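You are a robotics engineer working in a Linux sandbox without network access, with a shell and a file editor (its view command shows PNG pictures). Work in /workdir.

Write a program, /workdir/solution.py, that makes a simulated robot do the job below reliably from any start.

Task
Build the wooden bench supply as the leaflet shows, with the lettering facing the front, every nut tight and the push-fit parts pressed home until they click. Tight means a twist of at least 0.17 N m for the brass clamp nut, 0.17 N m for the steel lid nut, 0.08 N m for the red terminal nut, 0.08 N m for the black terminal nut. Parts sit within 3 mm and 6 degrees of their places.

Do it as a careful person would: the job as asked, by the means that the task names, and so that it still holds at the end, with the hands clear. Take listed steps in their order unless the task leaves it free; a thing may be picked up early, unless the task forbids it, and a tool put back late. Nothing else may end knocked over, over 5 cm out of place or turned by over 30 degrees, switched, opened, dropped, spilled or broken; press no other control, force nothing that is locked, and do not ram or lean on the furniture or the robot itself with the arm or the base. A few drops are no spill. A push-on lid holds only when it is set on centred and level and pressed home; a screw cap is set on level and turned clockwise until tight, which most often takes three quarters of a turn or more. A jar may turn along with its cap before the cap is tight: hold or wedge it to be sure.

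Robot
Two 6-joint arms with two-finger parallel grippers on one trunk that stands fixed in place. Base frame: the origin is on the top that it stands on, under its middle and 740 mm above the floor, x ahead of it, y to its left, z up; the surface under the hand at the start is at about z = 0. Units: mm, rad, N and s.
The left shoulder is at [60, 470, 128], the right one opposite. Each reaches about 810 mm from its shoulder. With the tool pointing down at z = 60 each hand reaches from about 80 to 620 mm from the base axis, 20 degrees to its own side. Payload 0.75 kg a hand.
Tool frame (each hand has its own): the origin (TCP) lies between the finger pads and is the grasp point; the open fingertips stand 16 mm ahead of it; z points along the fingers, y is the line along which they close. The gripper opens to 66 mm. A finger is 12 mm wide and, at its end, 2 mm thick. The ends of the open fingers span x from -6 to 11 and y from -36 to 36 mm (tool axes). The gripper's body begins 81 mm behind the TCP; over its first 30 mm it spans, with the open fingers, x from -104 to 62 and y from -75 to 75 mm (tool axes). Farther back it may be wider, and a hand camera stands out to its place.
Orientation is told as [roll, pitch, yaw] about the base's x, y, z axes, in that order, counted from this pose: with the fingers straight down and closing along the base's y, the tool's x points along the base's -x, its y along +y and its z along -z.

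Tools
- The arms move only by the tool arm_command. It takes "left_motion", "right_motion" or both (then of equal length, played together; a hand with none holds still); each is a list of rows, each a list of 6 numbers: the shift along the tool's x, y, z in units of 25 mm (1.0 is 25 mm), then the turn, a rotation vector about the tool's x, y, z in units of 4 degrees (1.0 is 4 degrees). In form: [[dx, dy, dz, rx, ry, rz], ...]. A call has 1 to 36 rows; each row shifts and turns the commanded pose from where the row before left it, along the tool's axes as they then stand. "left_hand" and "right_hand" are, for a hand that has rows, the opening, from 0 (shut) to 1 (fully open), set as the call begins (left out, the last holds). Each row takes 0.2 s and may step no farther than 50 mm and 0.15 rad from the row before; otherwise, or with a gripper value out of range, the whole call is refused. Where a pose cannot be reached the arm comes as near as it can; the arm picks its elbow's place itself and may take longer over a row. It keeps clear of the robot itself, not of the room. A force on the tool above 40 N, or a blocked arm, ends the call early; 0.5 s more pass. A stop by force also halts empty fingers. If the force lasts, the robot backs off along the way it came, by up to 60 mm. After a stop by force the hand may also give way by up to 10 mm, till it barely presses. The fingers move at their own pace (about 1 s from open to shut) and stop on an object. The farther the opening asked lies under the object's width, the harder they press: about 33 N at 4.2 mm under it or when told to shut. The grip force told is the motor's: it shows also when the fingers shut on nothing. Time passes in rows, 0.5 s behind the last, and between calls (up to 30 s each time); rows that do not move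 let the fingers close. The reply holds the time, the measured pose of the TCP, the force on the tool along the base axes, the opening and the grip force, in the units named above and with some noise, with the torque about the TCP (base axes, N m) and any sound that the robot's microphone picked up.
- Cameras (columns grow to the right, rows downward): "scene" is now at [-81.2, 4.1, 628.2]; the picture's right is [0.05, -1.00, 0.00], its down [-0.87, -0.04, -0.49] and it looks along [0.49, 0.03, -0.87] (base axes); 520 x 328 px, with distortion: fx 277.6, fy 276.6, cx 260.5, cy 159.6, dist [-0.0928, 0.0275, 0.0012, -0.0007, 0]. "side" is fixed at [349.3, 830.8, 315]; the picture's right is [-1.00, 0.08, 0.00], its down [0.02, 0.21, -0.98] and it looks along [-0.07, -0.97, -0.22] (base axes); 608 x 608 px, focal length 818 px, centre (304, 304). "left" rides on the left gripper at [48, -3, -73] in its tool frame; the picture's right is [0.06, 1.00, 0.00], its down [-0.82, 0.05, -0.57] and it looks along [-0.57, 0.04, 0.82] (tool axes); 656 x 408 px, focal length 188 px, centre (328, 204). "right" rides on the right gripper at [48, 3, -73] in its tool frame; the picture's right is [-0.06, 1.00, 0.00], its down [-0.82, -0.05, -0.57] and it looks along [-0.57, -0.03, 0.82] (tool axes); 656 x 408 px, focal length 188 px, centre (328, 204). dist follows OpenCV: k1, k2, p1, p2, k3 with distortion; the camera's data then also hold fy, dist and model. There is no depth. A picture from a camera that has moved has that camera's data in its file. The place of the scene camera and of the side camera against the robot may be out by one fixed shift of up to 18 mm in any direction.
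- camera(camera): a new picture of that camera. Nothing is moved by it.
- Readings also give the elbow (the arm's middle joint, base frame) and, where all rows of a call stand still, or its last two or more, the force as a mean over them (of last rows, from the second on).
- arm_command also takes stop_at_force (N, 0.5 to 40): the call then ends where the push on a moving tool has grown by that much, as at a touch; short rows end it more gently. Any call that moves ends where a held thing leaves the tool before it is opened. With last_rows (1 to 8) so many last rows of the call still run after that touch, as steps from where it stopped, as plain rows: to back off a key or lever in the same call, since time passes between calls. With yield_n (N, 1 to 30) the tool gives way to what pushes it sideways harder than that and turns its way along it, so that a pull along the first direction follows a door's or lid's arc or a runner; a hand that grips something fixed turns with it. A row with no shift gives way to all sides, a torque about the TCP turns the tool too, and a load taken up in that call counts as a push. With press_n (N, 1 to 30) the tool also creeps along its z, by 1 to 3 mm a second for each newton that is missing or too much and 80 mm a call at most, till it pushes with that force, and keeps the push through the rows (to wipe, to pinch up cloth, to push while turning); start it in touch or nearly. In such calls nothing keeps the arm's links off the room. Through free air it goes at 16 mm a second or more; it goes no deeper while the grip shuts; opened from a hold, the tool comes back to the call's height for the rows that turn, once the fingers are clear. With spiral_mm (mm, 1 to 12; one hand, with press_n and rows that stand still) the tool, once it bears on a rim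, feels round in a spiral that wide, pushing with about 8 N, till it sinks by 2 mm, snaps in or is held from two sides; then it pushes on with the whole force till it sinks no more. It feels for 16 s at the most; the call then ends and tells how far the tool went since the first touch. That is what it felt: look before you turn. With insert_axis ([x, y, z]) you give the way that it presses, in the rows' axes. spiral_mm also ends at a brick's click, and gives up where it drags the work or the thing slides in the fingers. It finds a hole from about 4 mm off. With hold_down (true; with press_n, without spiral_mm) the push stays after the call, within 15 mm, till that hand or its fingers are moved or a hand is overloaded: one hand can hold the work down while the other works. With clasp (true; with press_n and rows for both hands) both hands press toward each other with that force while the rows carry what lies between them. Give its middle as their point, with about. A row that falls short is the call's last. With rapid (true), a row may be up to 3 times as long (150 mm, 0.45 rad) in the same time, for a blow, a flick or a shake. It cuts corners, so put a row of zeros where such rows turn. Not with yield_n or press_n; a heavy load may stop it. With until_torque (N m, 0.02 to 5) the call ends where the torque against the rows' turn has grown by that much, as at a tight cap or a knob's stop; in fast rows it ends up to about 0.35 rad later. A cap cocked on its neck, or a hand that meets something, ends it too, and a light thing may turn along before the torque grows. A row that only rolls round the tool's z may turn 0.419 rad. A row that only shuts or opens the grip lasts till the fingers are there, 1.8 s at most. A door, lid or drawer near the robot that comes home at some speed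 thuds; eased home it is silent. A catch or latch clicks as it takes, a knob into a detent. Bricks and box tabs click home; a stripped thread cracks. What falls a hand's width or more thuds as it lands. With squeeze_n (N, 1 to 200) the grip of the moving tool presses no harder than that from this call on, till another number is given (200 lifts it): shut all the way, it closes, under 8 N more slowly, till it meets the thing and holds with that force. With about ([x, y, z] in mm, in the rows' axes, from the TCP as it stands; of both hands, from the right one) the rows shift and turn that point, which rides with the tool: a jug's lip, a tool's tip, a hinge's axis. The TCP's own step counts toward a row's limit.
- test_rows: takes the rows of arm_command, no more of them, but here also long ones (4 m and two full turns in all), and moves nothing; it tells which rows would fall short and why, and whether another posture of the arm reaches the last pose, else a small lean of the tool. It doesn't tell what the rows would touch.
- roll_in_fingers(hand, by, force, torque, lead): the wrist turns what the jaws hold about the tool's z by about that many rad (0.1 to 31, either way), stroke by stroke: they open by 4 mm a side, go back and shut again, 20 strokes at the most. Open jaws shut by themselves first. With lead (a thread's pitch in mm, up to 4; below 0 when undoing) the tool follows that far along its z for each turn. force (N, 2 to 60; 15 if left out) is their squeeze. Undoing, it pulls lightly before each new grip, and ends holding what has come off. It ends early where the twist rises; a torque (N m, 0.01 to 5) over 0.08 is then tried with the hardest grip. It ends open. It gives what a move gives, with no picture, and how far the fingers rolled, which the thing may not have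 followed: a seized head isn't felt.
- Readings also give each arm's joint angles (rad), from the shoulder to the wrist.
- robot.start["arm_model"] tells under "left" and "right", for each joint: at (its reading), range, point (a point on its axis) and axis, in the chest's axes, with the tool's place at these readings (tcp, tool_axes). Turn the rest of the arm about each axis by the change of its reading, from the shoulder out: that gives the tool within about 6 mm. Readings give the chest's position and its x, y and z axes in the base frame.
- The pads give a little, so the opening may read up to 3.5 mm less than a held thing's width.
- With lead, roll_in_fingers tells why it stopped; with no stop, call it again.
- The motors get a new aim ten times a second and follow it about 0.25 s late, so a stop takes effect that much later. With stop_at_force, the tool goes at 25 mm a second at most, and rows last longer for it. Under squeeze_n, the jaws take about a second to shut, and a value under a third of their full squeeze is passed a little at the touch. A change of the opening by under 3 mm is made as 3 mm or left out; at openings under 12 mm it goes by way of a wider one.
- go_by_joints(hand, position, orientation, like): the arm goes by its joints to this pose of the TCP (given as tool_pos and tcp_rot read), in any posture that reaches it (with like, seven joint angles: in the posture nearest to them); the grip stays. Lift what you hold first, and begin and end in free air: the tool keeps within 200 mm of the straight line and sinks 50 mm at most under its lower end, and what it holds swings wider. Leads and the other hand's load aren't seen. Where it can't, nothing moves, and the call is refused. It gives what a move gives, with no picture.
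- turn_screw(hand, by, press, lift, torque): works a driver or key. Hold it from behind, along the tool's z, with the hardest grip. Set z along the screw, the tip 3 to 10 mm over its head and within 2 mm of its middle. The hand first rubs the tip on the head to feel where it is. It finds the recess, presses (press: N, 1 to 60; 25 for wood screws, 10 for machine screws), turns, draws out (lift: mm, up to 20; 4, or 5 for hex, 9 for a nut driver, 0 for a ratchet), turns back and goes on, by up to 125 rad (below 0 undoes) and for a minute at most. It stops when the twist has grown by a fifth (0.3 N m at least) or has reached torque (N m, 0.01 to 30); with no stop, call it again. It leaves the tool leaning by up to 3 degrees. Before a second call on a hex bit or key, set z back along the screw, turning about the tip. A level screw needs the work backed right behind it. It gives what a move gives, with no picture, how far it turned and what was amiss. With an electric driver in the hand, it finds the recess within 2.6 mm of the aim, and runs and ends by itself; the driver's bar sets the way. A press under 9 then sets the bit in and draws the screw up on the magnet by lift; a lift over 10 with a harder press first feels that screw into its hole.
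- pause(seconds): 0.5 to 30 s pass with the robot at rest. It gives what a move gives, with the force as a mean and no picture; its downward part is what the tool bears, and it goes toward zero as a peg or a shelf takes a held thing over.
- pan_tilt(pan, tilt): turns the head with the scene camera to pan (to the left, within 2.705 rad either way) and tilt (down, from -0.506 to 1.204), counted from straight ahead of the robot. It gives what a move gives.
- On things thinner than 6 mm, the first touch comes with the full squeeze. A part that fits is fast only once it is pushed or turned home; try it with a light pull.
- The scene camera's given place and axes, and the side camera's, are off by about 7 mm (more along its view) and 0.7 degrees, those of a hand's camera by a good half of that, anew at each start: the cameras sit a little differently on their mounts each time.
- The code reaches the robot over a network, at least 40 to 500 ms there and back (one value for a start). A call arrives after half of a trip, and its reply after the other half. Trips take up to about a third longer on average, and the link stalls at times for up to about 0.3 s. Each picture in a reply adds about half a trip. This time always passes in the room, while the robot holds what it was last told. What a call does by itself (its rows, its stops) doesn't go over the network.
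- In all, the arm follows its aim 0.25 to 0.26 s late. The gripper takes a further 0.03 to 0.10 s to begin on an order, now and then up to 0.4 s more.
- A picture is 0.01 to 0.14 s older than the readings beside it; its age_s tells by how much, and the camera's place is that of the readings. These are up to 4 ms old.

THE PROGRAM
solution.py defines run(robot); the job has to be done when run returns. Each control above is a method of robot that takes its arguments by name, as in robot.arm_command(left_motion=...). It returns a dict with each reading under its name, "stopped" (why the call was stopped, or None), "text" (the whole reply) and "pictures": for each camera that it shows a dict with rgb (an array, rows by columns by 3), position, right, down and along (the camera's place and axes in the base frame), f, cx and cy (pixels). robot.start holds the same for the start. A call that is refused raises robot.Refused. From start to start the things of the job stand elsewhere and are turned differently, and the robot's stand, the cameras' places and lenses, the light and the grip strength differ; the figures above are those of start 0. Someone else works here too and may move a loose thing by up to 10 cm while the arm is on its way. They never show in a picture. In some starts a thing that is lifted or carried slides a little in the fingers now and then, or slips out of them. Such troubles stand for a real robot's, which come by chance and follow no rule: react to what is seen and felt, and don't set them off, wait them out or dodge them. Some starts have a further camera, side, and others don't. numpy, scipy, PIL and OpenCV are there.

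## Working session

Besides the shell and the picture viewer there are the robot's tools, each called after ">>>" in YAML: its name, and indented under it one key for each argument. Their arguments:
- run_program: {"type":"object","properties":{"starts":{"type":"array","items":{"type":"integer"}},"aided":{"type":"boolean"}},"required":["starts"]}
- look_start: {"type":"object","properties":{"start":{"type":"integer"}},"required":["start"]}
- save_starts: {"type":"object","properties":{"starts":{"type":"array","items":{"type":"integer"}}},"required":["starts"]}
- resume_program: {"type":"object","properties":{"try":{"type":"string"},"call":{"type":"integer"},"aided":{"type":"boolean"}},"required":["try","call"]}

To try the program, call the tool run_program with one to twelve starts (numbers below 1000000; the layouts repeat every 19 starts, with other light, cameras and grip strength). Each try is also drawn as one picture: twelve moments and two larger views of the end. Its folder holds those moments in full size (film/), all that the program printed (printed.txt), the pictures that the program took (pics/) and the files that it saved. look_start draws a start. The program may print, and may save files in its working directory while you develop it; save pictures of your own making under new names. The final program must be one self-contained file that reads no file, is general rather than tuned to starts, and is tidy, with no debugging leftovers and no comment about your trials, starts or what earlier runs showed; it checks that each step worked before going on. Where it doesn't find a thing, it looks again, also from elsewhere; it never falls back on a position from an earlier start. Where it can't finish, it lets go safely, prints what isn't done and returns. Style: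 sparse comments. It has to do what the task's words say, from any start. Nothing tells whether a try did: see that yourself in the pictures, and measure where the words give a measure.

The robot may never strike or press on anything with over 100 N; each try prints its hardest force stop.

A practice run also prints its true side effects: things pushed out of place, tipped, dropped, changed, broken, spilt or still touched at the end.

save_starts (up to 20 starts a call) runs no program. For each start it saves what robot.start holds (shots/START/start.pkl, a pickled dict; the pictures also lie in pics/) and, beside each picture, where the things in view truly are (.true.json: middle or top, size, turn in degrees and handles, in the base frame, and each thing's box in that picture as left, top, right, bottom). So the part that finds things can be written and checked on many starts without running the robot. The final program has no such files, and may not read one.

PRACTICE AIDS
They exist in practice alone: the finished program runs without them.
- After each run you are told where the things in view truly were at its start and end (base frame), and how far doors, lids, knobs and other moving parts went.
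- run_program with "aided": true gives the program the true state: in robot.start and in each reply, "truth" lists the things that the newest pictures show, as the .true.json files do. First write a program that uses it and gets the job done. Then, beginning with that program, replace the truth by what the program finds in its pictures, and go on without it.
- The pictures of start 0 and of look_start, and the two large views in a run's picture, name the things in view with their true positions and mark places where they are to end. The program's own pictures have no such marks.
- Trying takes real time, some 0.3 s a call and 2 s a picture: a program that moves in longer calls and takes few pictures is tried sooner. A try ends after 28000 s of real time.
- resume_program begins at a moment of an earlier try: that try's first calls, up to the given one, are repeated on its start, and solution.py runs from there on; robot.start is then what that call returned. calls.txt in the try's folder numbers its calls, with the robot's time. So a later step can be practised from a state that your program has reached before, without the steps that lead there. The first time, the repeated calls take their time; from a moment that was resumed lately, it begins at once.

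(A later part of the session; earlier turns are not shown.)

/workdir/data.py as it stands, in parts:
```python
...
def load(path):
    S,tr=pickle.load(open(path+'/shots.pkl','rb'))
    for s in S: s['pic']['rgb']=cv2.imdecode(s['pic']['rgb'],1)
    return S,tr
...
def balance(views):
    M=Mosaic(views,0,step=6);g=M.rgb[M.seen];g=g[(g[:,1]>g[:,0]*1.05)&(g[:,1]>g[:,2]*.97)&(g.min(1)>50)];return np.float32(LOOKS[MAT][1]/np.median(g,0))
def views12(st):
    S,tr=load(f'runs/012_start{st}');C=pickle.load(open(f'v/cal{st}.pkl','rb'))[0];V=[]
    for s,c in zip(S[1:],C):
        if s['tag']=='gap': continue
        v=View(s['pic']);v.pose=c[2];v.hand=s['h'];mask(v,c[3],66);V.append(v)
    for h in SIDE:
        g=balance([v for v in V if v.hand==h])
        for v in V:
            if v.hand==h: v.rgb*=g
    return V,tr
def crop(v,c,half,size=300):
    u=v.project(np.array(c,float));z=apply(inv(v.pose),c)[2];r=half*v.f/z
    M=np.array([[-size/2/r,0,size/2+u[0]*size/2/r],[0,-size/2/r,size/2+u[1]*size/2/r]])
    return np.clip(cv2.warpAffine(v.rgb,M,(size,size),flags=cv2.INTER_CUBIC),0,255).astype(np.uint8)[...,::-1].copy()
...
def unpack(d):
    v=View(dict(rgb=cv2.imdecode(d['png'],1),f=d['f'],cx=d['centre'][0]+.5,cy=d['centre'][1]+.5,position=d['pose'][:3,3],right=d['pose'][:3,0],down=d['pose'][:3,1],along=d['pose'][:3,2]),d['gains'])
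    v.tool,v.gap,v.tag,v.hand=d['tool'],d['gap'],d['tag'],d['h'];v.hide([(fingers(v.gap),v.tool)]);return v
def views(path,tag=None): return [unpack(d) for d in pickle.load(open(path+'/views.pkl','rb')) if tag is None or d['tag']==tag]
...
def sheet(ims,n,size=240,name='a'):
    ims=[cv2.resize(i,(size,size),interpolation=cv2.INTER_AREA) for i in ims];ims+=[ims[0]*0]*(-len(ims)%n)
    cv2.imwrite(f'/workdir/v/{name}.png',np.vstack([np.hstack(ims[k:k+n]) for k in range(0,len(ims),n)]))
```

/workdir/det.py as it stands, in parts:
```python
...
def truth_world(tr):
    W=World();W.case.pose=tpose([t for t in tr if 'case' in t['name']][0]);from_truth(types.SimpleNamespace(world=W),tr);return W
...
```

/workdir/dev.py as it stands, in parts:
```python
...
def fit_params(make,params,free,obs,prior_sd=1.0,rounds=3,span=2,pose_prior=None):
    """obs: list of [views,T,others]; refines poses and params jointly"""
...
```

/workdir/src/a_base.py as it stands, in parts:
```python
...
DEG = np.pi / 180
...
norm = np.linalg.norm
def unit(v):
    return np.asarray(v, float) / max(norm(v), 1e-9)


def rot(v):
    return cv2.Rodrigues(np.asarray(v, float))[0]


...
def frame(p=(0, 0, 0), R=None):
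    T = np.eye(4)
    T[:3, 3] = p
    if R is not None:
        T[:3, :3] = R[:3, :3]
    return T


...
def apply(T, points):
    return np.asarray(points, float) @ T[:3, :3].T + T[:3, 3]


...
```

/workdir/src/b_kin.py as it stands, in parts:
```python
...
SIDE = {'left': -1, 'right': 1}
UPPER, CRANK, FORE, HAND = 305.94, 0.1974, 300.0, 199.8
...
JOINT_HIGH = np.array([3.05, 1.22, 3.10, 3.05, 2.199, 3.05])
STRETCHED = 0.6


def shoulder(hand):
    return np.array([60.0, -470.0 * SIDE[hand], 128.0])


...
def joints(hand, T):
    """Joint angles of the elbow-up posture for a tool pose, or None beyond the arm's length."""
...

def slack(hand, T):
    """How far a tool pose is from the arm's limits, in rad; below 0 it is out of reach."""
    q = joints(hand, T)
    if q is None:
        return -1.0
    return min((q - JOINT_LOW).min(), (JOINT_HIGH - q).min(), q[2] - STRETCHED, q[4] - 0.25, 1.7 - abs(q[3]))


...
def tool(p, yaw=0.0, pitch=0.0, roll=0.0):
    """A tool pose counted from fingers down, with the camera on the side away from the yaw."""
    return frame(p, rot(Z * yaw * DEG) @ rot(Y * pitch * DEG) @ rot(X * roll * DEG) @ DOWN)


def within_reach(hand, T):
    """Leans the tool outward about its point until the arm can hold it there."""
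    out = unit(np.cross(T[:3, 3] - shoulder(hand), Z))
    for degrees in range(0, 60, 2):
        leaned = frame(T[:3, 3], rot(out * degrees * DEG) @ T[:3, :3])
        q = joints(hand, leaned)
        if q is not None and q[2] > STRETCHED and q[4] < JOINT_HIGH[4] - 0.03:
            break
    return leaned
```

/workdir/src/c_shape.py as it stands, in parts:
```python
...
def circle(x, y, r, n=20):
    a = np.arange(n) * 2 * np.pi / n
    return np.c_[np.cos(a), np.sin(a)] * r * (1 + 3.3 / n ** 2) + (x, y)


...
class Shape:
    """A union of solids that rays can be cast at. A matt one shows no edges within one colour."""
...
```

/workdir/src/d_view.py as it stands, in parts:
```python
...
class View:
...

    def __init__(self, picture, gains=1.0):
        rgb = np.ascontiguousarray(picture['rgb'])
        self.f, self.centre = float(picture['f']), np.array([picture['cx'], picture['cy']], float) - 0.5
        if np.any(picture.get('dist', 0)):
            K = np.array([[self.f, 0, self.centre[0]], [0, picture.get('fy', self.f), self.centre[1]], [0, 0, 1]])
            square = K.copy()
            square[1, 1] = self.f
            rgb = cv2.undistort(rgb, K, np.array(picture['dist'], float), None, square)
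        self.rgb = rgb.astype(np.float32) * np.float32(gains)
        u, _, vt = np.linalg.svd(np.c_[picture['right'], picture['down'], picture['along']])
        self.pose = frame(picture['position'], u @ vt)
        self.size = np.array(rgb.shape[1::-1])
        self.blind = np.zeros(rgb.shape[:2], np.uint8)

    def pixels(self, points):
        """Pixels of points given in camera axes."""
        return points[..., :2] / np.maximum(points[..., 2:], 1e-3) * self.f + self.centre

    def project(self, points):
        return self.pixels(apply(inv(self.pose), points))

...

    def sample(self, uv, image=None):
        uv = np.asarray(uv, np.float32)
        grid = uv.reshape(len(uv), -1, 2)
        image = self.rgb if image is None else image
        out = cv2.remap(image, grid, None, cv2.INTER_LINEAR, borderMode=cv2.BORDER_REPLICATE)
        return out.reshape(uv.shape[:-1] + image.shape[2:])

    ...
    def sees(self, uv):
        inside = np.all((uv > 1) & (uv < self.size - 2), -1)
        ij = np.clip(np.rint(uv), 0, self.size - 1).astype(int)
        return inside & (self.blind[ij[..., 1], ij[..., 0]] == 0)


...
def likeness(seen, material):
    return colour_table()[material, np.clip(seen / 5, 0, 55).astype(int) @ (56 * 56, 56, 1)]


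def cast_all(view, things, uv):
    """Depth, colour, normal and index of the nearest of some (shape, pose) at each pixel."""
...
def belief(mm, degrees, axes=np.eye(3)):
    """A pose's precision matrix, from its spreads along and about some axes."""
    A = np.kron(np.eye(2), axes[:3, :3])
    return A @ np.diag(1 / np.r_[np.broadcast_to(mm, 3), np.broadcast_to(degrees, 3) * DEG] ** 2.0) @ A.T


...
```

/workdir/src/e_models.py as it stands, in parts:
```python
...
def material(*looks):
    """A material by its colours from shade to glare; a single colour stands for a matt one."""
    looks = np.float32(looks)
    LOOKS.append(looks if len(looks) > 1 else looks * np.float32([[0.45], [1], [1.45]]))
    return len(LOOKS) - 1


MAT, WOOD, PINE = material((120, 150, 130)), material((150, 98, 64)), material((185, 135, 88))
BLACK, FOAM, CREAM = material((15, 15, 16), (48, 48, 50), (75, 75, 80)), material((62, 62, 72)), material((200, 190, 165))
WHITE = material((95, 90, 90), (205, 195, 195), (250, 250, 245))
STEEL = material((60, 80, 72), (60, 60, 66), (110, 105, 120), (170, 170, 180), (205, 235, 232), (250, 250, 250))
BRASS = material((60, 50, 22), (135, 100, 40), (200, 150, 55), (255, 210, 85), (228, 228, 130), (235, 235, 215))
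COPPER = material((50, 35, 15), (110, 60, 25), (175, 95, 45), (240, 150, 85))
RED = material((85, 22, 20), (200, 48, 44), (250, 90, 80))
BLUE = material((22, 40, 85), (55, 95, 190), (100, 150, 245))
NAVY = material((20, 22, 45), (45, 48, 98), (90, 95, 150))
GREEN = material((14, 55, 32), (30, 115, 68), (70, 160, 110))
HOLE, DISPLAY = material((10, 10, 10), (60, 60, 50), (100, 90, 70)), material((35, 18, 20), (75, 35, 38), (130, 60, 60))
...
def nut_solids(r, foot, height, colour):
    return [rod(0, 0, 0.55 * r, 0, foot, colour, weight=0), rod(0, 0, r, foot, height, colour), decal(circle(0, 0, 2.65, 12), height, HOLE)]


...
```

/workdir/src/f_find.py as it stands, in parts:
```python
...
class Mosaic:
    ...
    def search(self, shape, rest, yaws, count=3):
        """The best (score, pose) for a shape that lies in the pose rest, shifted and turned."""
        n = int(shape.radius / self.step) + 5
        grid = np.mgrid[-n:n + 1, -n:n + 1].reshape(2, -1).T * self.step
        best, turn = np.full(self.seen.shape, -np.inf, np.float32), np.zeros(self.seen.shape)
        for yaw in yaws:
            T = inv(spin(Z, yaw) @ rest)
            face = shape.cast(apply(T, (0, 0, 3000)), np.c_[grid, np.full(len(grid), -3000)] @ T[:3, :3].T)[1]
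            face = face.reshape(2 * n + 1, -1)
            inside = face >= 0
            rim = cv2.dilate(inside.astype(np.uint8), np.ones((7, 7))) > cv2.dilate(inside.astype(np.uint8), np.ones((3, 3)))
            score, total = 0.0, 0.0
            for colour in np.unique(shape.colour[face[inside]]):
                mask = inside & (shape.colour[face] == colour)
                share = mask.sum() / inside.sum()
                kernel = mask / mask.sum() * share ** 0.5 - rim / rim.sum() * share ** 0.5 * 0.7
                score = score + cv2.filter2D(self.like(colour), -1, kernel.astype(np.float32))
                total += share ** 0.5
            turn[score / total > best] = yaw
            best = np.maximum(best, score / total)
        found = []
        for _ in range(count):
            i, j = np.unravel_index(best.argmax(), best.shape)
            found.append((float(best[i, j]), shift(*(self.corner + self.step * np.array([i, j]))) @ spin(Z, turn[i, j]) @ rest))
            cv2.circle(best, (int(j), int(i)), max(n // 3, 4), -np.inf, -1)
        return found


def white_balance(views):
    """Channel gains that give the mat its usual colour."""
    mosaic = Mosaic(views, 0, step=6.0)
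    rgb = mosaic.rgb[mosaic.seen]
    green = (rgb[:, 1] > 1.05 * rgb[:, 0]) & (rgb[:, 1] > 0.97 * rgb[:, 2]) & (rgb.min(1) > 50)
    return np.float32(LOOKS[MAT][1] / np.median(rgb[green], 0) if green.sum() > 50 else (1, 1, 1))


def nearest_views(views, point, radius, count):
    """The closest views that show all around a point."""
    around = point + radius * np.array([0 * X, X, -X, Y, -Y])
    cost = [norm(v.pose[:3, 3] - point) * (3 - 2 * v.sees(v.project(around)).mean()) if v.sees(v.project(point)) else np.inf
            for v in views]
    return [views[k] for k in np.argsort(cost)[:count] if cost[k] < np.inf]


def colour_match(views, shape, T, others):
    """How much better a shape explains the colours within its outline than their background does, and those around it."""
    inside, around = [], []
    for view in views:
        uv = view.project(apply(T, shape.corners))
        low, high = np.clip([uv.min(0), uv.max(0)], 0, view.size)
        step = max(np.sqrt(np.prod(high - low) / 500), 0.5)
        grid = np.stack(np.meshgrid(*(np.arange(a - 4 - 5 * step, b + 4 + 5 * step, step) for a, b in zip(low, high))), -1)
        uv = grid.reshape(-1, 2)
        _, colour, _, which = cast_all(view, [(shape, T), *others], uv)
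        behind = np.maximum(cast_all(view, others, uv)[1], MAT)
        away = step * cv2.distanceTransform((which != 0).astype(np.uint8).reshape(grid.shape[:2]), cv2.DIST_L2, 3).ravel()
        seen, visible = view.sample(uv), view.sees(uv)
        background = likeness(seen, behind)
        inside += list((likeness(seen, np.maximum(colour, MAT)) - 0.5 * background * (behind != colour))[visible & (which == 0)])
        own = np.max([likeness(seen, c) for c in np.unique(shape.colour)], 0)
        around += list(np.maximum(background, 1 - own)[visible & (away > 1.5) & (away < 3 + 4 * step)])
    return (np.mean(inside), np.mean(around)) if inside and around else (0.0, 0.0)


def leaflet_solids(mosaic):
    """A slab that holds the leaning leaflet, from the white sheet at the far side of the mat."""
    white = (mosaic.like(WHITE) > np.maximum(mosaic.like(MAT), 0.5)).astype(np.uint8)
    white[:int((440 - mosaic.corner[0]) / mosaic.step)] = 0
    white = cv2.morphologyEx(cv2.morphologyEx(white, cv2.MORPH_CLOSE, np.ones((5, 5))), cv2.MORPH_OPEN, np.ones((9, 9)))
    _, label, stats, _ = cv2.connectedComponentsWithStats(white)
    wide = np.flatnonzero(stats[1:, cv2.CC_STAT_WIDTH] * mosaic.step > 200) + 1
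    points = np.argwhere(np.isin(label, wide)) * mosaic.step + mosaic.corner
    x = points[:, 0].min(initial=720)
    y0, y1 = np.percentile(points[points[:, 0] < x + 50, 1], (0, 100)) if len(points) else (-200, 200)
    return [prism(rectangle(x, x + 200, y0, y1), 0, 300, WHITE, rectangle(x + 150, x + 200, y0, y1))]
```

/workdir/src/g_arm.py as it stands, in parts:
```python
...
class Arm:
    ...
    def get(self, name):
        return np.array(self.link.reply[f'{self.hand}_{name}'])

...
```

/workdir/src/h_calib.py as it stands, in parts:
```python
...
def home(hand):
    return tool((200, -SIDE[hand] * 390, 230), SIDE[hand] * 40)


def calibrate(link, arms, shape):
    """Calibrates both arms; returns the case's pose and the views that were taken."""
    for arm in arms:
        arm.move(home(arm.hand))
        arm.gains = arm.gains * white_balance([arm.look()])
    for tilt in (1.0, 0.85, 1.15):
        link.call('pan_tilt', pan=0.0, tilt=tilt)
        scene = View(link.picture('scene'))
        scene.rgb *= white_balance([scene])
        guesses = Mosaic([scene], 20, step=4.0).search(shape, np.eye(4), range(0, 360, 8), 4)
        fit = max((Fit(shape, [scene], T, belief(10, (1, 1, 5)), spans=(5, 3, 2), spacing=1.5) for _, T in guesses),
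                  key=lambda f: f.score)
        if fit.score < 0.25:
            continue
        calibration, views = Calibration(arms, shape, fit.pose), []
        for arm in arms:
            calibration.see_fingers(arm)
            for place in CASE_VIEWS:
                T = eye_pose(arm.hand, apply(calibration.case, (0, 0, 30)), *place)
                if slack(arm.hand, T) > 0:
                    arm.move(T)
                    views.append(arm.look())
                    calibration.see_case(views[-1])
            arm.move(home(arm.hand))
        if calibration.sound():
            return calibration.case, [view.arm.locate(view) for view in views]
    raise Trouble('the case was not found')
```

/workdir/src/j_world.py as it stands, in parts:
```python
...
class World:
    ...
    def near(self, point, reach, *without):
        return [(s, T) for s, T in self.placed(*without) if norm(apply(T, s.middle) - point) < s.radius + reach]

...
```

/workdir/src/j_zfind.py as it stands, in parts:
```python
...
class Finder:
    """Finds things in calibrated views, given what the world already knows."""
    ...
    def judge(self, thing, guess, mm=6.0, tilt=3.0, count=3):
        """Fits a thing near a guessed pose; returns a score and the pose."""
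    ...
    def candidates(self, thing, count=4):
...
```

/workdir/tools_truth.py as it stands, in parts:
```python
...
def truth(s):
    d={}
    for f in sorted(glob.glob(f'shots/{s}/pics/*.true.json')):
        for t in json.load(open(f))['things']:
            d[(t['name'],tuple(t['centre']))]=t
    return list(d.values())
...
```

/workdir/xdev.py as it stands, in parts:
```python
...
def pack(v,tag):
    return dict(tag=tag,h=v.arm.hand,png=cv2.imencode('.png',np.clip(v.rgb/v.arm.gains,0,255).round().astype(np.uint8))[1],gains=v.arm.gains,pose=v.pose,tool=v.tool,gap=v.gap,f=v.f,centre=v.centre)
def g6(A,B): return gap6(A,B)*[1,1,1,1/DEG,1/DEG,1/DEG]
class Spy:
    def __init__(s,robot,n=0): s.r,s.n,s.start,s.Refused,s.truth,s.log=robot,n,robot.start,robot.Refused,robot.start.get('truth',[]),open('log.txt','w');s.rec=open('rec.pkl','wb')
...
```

View /workdir/v/a.png

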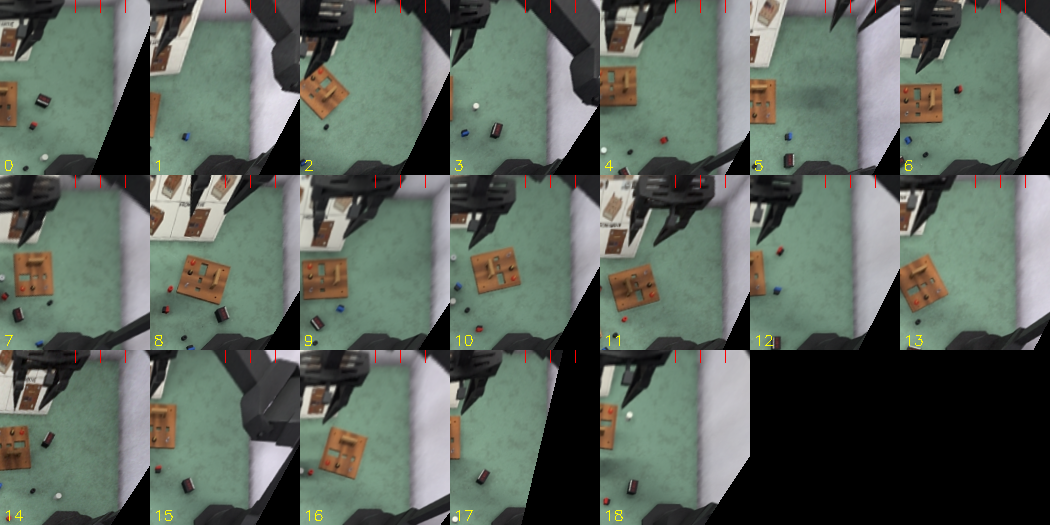

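```bash
cd /workdir
python3 - <<'E'
s=open('/workdir/src/b_kin.py').read()
s=s.replace('''STRETCHED = 0.6
''','''STRETCHED = 0.6
ELBOW_OUT = {'left': 25.0, 'right': 25.0}
''')
s=s.replace('''def slack(hand, T):''','''def elbow_room(hand, q):
    """How much farther the elbow may swing out, toward a wall beside the table."""
    return ELBOW_OUT[hand] + UPPER * np.sin(q[1] + CRANK) * np.sin(q[0])


def slack(hand, T):''')
s=s.replace("q[4] - 0.25, 1.7 - abs(q[3]))","q[4] - 0.25, 1.7 - abs(q[3]),\n               elbow_room(hand, q) / 100)")
s=s.replace('''    """Leans the tool outward about its point until the arm can hold it there."""
    out = unit(np.cross(T[:3, 3] - shoulder(hand), Z))
    for degrees in range(0, 60, 2):
        leaned = frame(T[:3, 3], rot(out * degrees * DEG) @ T[:3, :3])
        q = joints(hand, leaned)
        if q is not None and q[2] > STRETCHED and q[4] < JOINT_HIGH[4] - 0.03:
            break
    return leaned''','''    """Leans the tool outward or inward about its point until the arm can hold it there."""
    out = unit(np.cross(T[:3, 3] - shoulder(hand), Z))
    for degrees in sorted(range(-58, 60, 2), key=abs):
        leaned = frame(T[:3, 3], rot(out * degrees * DEG) @ T[:3, :3])
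        q = joints(hand, leaned)
        if q is not None and q[2] > STRETCHED and q[4] < JOINT_HIGH[4] - 0.03 and elbow_room(hand, q) > 0:
            return leaned
    return T''')
open('/workdir/src/b_kin.py','w').write(s)
s=open('/workdir/src/h_calib.py').read()
s=s.replace("tool((200, -SIDE[hand] * 390, 230), SIDE[hand] * 40)","tool((325, -SIDE[hand] * 420, 205), SIDE[hand] * 20)")
open('/workdir/src/h_calib.py','w').write(s)
E
cat >> data.py <<'E'
def survey_data(st):
    if st<19:
        V,tr=views12(st);return V,tr,None
    p=glob.glob(f'runs/*_start{st}/views.pkl')[-1][:-10];V=views(p);C,_,tr=pickle.load(open(p+'/truth.pkl','rb'))
    for h in SIDE:
        W=[v for v in V if v.hand==h];g=white_balance(W)
        for v in W: v.rgb*=g
    return V,tr,C
STS=[2,3,8,10,13,16,19,23,24,25,28,30,33]
E
cat > t.py <<'E'
from det import *
rows=[]
names=['brass nut','lid nut','knob','disc','heat sink','capacitor','board','outlet','switch']
for st in STS:
    V,tr,C=survey_data(st);TW=truth_world(tr);r=[]
    for n in names:
        t=[t for t in TW.things if t.name==n][0]
        if t.local is None: r.append(np.zeros((80,80,3),np.uint8));continue
        v=nearest_views(V,t.middle,20,1)[0];r.append(crop(v,t.middle,t.shape.radius+6,80))
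    rows.append(np.vstack(r))
cv2.imwrite('v/a.png',np.hstack(rows))
E
python3 t.py
```

```text
(no output)
```

View /workdir/v/a.png

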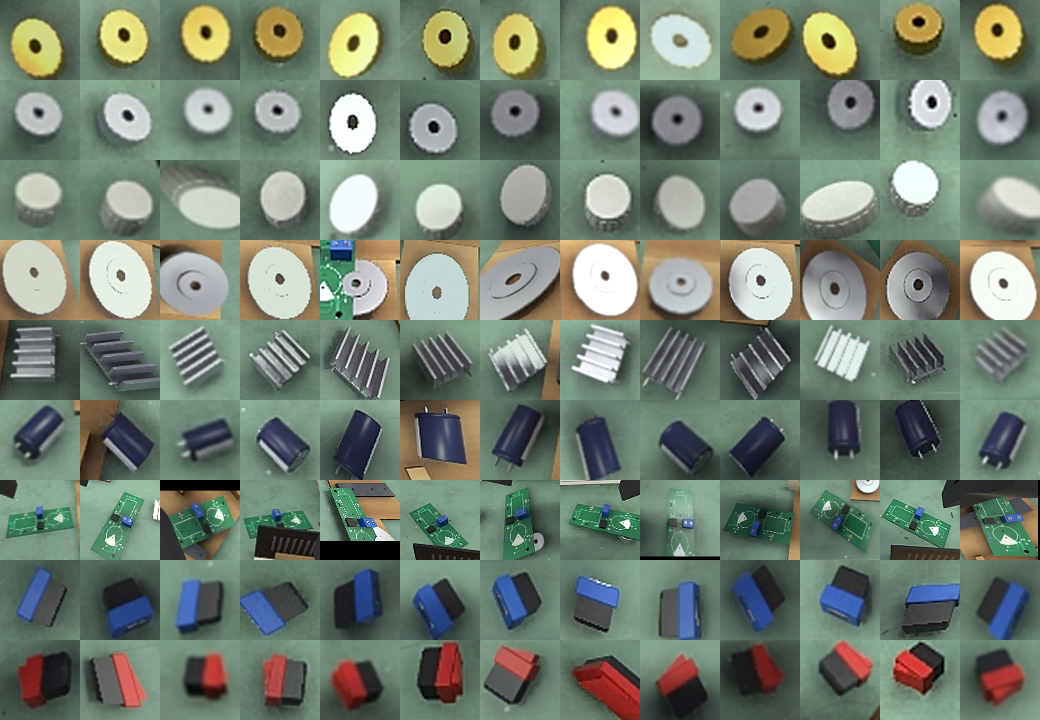

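```bash
cd /workdir; python3 - <<'E'
s=open('/workdir/src/d_view.py').read()
s=s.replace("        self.rgb = rgb.astype(np.float32) * np.float32(gains)\n","        self.rgb = rgb\n        self.balance(gains)\n")
s=s.replace("def __init__(self, picture, gains=1.0):","def __init__(self, picture, gains=(1, 1, 1)):")
s=s.replace('''    def pixels(self, points):''','''    def balance(self, gains):
        """Scales the channels, but leaves white what is burnt out."""
        curves = [np.interp(np.arange(256), (0, 170, 255 / max(g, 1)), (0, min(170 * g, 250), 255)) for g in np.minimum(gains, 1.45)]
        self.rgb = cv2.LUT(self.rgb, np.dstack(curves).round().astype(np.uint8))

    def pixels(self, points):''')
s=s.replace('''    def sample(self, uv, image=None):
        uv = np.asarray(uv, np.float32)
        grid = uv.reshape(len(uv), -1, 2)
        image = self.rgb if image is None else image
        out = cv2.remap(image, grid, None, cv2.INTER_LINEAR, borderMode=cv2.BORDER_REPLICATE)
        return out.reshape(uv.shape[:-1] + image.shape[2:])''','''    def sample(self, uv):
        grid = np.float32(uv).reshape(len(uv), -1, 2)
        out = cv2.remap(self.rgb, grid, None, cv2.INTER_LINEAR, borderMode=cv2.BORDER_REPLICATE)
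        return np.float32(out).reshape(*uv.shape[:-1], 3)''')
open('/workdir/src/d_view.py','w').write(s)
s=open('/workdir/src/h_calib.py').read()
s=s.replace("scene.rgb *= white_balance([scene])","scene.balance(white_balance([scene]))")
open('/workdir/src/h_calib.py','w').write(s)
s=open('/workdir/data.py').read()
s=s.replace("if v.hand==h: v.rgb*=g","if v.hand==h: v.balance(g)").replace("for v in W: v.rgb*=g","for v in W: v.balance(g)\n        G.append(g*W[0].gains)")
s=s.replace("    for h in SIDE:\n        W=","    G=[]\n    for h in SIDE:\n        W=").replace("    return V,tr,C\n","    if os.environ.get('G'): print(st,G)\n    return V,tr,C\n").replace("v.tool,v.gap,v.tag,v.hand=","v.gains=d['gains'];v.tool,v.gap,v.tag,v.hand=")
s='import os\n'+s
open('/workdir/data.py','w').write(s)
s=open('/workdir/xdev.py').read()
s=s.replace("np.clip(v.rgb/v.arm.gains,0,255).round().astype(np.uint8))[1],gains=v.arm.gains","v.rgb)[1],gains=np.ones(3)")
open('/workdir/xdev.py','w').write(s)
E
cat > cols.py <<'E'
from det import *
MN={v:k for k,v in list(globals().items()) if k in 'MAT WOOD PINE BLACK FOAM CREAM WHITE STEEL BRASS COPPER RED BLUE NAVY GREEN HOLE DISPLAY'.split()}
D={}
for st in STS:
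    V,tr,C=survey_data(st);TW=truth_world(tr);F=Finder(TW,V)
    for t in [TW.case,TW.rack]+TW.parts:
        if t.local is None: continue
        s,t.pose=F.judge(t,t.pose,8)
    for t in [TW.case,TW.rack]+TW.parts:
        if t.local is None: continue
        others=TW.near(t.middle,t.shape.radius+60,t)
        for v in nearest_views(V,t.middle,20,5):
            uv=v.project(apply(t.pose,t.shape.corners));lo,hi=np.clip([uv.min(0),uv.max(0)],0,v.size)
            if np.prod(hi-lo)<50: continue
            step=max(1,np.sqrt(np.prod(hi-lo)/4000));g=np.stack(np.meshgrid(np.arange(lo[0],hi[0],step),np.arange(lo[1],hi[1],step)),-1);uv=g.reshape(-1,2)
            _,c,_,w=cast_all(v,[(t.shape,t.pose)]+others,uv);c=np.where((w==0)&v.sees(uv),c,-1).reshape(g.shape[:2])
            for m in np.unique(c[c>=0]):
                k=cv2.erode((c==m).astype(np.uint8),np.ones((3,3)),borderValue=0).ravel()>0
                if k.sum()>3: px=v.sample(uv[k]);D.setdefault((MN[m],t.name),[]).append(px[np.random.randint(len(px),size=40)])
pickle.dump(D,open('v/cols.pkl','wb'))
E
cat > cols2.py <<'E'
from data import *
D=pickle.load(open('v/cols.pkl','rb'))
for (m,n),P in sorted(D.items()):
    P=np.vstack(P);L=likeness(P,globals()[m]);o=np.argsort(P.sum(1));b=[o[int(a*len(o)):int(c*len(o))] for a,c in((0.01,.06),(.15,.3),(.45,.55),(.7,.85),(.92,.97),(.98,1))]
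    if len(P)>500: print('%-7s %-9s %.2f mat%.2f'%(m,n[:9],L.mean(),likeness(P,MAT).mean()),' '.join('%d,%d,%d(%.1f)'%(*np.median(P[k],0),L[k].mean()) for k in b))
E
G=1 python3 cols.py; python3 cols2.py
```

```text
19 [array([0.87, 0.95, 0.93]), array([0.75, 0.69, 0.64])]
23 [array([1.14, 1.18, 1.2 ]), array([1.04, 1.09, 1.1 ])]
24 [array([0.9 , 0.99, 0.98]), array([0.67, 0.65, 0.7 ])]
25 [array([1.  , 1.04, 1.01]), array([0.92, 1.02, 1.04])]
28 [array([0.92, 1.03, 1.03]), array([0.92, 1.02, 1.  ])]
30 [array([0.95, 1.01, 1.01]), array([1.02, 1.1 , 1.1 ])]
33 [array([0.98, 0.99, 0.96]), array([0.98, 0.98, 0.93])]
BLACK   back pane 0.82 mat0.24 22,19,15(0.8) 27,25,21(0.9) 36,34,29(0.8) 52,51,46(0.8) 65,66,59(0.7) 88,87,78(0.5)
BLACK   board     0.84 mat0.50 11,22,18(0.7) 36,40,39(0.9) 45,47,48(0.9) 58,61,62(1.0) 78,100,92(0.5) 111,142,120(0.1)
BLACK   case      0.99 mat0.64 37,36,37(1.0) 46,45,46(1.0) 52,53,53(1.0) 61,62,62(1.0) 72,73,72(1.0) 83,86,83(0.8)
BLACK   lid       0.89 mat0.46 37,25,16(0.4) 45,42,41(1.0) 51,49,49(0.9) 66,65,64(0.9) 80,73,73(0.6) 80,83,80(1.0)
BLACK   outlet    0.91 mat0.41 18,21,21(1.0) 34,35,37(1.0) 45,46,48(0.9) 59,61,63(0.8) 78,79,81(0.9) 84,92,98(0.5)
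BLACK   switch    0.88 mat0.35 14,18,15(0.9) 33,33,34(0.9) 44,43,45(0.9) 56,54,54(0.8) 86,84,82(0.8) 101,101,98(0.3)
BLACK   voltmeter 0.95 mat0.24 11,16,14(1.0) 19,23,21(1.0) 29,33,31(1.0) 44,46,46(1.0) 65,72,68(0.9) 114,107,106(0.3)
BLUE    board     0.63 mat0.04 8,33,62(0.3) 15,45,86(0.8) 45,74,124(0.6) 72,108,185(0.7) 100,129,210(0.6) 181,193,230(0.1)
BLUE    outlet    0.79 mat0.02 23,38,63(0.4) 36,64,117(0.8) 55,93,172(0.9) 63,106,199(0.9) 80,122,213(0.7) 82,108,251(0.5)
BRASS   brass nut 0.84 mat0.03 71,69,26(0.8) 170,133,61(0.8) 215,171,80(0.8) 253,223,112(1.0) 255,255,188(0.9) 255,255,253(0.9)
COPPER  transform 0.78 mat0.02 54,31,11(0.7) 76,49,24(0.8) 111,62,34(0.8) 153,89,51(0.8) 228,154,97(0.6) 254,237,194(0.0)
CREAM   front pan 0.89 mat0.19 97,86,65(0.7) 130,119,93(0.9) 149,139,112(0.9) 169,156,127(0.9) 231,222,196(1.0) 255,255,247(0.8)
DISPLAY voltmeter 0.69 mat0.08 41,20,22(0.9) 57,37,38(0.7) 70,44,45(0.7) 100,53,52(0.7) 131,73,71(0.5) 255,255,255(0.0)
FOAM    rack      0.96 mat0.74 35,33,34(0.9) 73,75,79(1.0) 82,85,89(1.0) 89,92,96(1.0) 96,99,102(1.0) 103,105,107(0.9)
GREEN   board     0.66 mat0.25 35,78,56(0.6) 46,114,77(0.7) 58,129,90(0.8) 80,148,110(0.7) 113,179,140(0.3) 170,227,199(0.0)
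HOLE    brass nut 0.14 mat0.02 20,8,0(0.3) 30,19,0(0.1) 44,32,4(0.1) 57,45,15(0.2) 86,73,40(0.3) 131,130,94(0.3)
HOLE    disc      0.77 mat0.27 29,22,16(0.7) 56,45,37(0.8) 76,66,55(0.9) 98,86,76(0.9) 122,112,102(0.5) 165,162,163(0.0)
HOLE    lid nut   0.67 mat0.36 19,20,21(1.0) 31,32,33(0.9) 46,47,50(0.8) 71,92,84(0.2) 223,209,215(0.0) 255,255,255(0.0)
HOLE    transform 0.34 mat0.02 9,2,0(0.8) 18,5,1(0.4) 27,13,6(0.4) 53,26,11(0.3) 88,44,22(0.1) 138,81,51(0.1)
NAVY    capacitor 0.56 mat0.19 21,27,37(0.6) 37,42,65(0.8) 48,54,82(0.6) 64,70,96(0.4) 104,112,128(0.2) 136,152,155(0.1)
PINE    lid       0.93 mat0.02 70,44,27(0.6) 106,73,47(1.0) 150,114,73(1.0) 198,146,93(1.0) 227,160,104(0.9) 255,177,101(0.9)
PINE    rack      0.95 mat0.02 87,61,38(0.9) 142,110,74(1.0) 173,134,90(1.0) 201,151,102(0.9) 229,170,113(0.9) 254,182,120(1.0)
RED     lid       0.84 mat0.00 189,47,38(1.0) 212,53,46(1.0) 225,60,54(0.8) 253,64,59(0.6) 243,88,83(1.0) 246,102,96(0.9)
RED     switch    0.75 mat0.01 72,23,18(0.5) 122,34,30(0.9) 184,52,47(0.8) 222,68,62(0.6) 255,84,79(0.8) 246,102,95(0.8)
STEEL   capacitor 0.76 mat0.91 39,44,43(0.3) 64,80,72(1.0) 77,94,86(0.8) 90,108,101(0.6) 117,132,133(0.7) 255,251,241(1.0)
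STEEL   disc      0.96 mat0.35 111,113,122(1.0) 164,163,170(1.0) 201,196,203(0.9) 246,242,244(1.0) 255,255,255(1.0) 255,255,255(1.0)
STEEL   heat sink 0.94 mat0.68 52,54,57(0.9) 78,83,83(1.0) 105,113,112(0.9) 172,176,178(1.0) 252,250,249(1.0) 255,255,255(1.0)
STEEL   lid nut   0.87 mat0.53 71,89,79(0.8) 96,113,105(0.7) 191,191,195(1.0) 216,214,220(0.9) 254,251,253(1.0) 255,255,255(1.0)
WHITE   board     0.92 mat0.31 72,140,99(0.2) 222,227,219(1.0) 242,248,244(1.0) 253,255,255(1.0) 255,255,255(1.0) 255,255,255(1.0)
WHITE   capacitor 0.74 mat0.83 49,56,54(0.1) 71,76,74(0.6) 85,95,93(0.9) 110,112,110(1.0) 124,131,132(0.9) 141,147,149(1.0)
WHITE   knob      0.97 mat0.47 83,89,81(0.9) 123,129,120(1.0) 214,214,205(1.0) 254,246,236(1.0) 255,255,254(1.0) 255,255,255(1.0)
WHITE   voltmeter 0.93 mat0.36 57,45,45(0.1) 180,179,176(1.0) 220,217,212(1.0) 248,248,242(1.0) 255,255,255(1.0) 255,255,255(1.0)
WOOD    case      0.85 mat0.03 55,32,20(0.7) 84,55,38(0.9) 117,83,60(0.9) 148,106,77(0.8) 187,127,90(0.8) 234,143,100(0.7)
WOOD    lid       0.90 mat0.01 96,64,43(1.0) 137,93,62(1.0) 160,109,73(0.9) 183,124,81(0.9) 208,135,88(0.7) 232,144,100(0.7)
```

```bash
cd /workdir; python3 - <<'E'
s=open('/workdir/src/e_models.py').read()
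a=s.index('MAT, WOOD, PINE');b=s.index('SIDES =')
s=s[:a]+'''MAT, PINE = material((120, 150, 130)), material((182, 136, 90))
FOAM, CREAM = material((70, 71, 76)), material((190, 180, 152))
WOOD = material((55, 34, 21), (150, 103, 70), (232, 144, 100))
BLACK = material((14, 15, 14), (48, 48, 49), (86, 86, 86))
WHITE = material((78, 80, 78), (205, 202, 197), (255, 255, 255))
STEEL = material((92, 108, 101), (60, 74, 68), (60, 61, 66), (112, 111, 120), (191, 190, 197), (255, 255, 255))
BRASS = material((62, 58, 24), (165, 128, 55), (218, 172, 75), (255, 222, 105), (255, 255, 160), (255, 255, 255))
COPPER = material((50, 30, 11), (111, 62, 32), (165, 93, 50), (238, 156, 96))
RED = material((65, 20, 17), (185, 50, 45), (250, 66, 60), (250, 105, 98))
BLUE = material((18, 35, 66), (38, 66, 124), (59, 101, 196), (95, 132, 235))
NAVY = material((18, 23, 40), (38, 43, 70), (52, 57, 96), (95, 102, 135))
GREEN = material((22, 66, 42), (44, 116, 77), (82, 152, 112), (130, 195, 158))
HOLE = material((14, 9, 5), (45, 38, 26), (100, 88, 72))
DISPLAY = material((38, 20, 22), (70, 42, 43), (130, 68, 66))
'''+s[b:]
open('/workdir/src/e_models.py','w').write(s)
s=open('/workdir/src/f_find.py').read()
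s=s.replace("cv2.circle(best, (int(j), int(i)), max(n // 3, 4), -np.inf, -1)","cv2.circle(best, (int(j), int(i)), int(max(0.6 * shape.radius, 16) / self.step), -np.inf, -1)")
a=s.index('def colour_match');b=s.index('def leaflet_solids')
s=s[:a]+'''def colour_match(views, shape, T, others):
    """How much better a shape explains the colours within its outline than their background does, and those around it."""
    inside, around = [np.zeros((0, 2))], []
    for view in views:
        uv = view.project(apply(T, shape.corners))
        low, high = np.clip([uv.min(0), uv.max(0)], 0, view.size)
        step = max(np.sqrt(np.prod(high - low) / 400), 0.5)
        grid = np.stack(np.meshgrid(*(np.arange(a - 3 - 4 * step, b + 3 + 4 * step, step) for a, b in zip(low, high))), -1)
        uv = grid.reshape(-1, 2)
        depth, colour, _, _ = cast_all(view, [(shape, T)], uv)
        beyond, behind, _, _ = cast_all(view, others, uv)
        away = step * cv2.distanceTransform(np.uint8(colour < 0).reshape(grid.shape[:2]), cv2.DIST_L2, 3).ravel()
        seen, visible = view.sample(uv), view.sees(uv)
        background = likeness(seen, np.maximum(behind, MAT))
        inside.append(np.c_[likeness(seen, colour) - 0.5 * background, colour][visible & (depth < beyond)])
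        own = np.max([likeness(seen, c) for c in np.unique(shape.colour)], 0)
        around += list(np.maximum(background, 1 - own)[visible & (away > 1.5) & (away < 3 + 4 * step)])
    gain, colour = np.vstack(inside).T
    if len(gain) < 20 or not around:
        return 0.0, 0.0
    return np.average(gain, weights=np.bincount(colour.astype(int))[colour.astype(int)] ** -0.4), np.mean(around)


'''+s[b:]
open('/workdir/src/f_find.py','w').write(s)
E
cat > t.py <<'E'
from det import *
for nm,col in(('red nut',RED),('black nut',BLACK)):
  obs=[];ims=[]
  for st in STS[4:]:
    V,tr,C=survey_data(st);TW=truth_world(tr);F=Finder(TW,V);t=[t for t in TW.things if t.name==nm][0]
    C=[c for c in F.candidates(t,8) if min(norm((u.middle-c[1][:3,3])[:2])-(u.name=='lid')*80 for u in TW.things if u.local is not None)>22]
    s,T,l=max(C,key=lambda c:c[0]);W=nearest_views(V,T[:3,3],10,7);obs.append([W,T,()])
    ims+=[crop(v,T[:3,3]+6*Z,16,110) for v in W[::3]]
  p=fit_params(lambda p:Shape(nut_solids(p['r'],.1,p['h'],col)),dict(r=7.5,h=13),['r','h'],obs,3,4,2,lambda T:belief((10,10,1.5),.3))
  globals()['I'+nm[0]]=ims
sheet(Ir[:24]+Ib[:24],12,100)
E
python3 t.py
```

```text
score [0.53 0.46 0.49 0.48 0.52 0.53 0.59 0.46 0.47]
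r=8.19(0.02), h=13.08(0.12)
score [0.58 0.09 0.19 0.64 0.18 0.66 0.09 0.68 0.34]
r=8.05(0.03), h=12.90(0.11)
```

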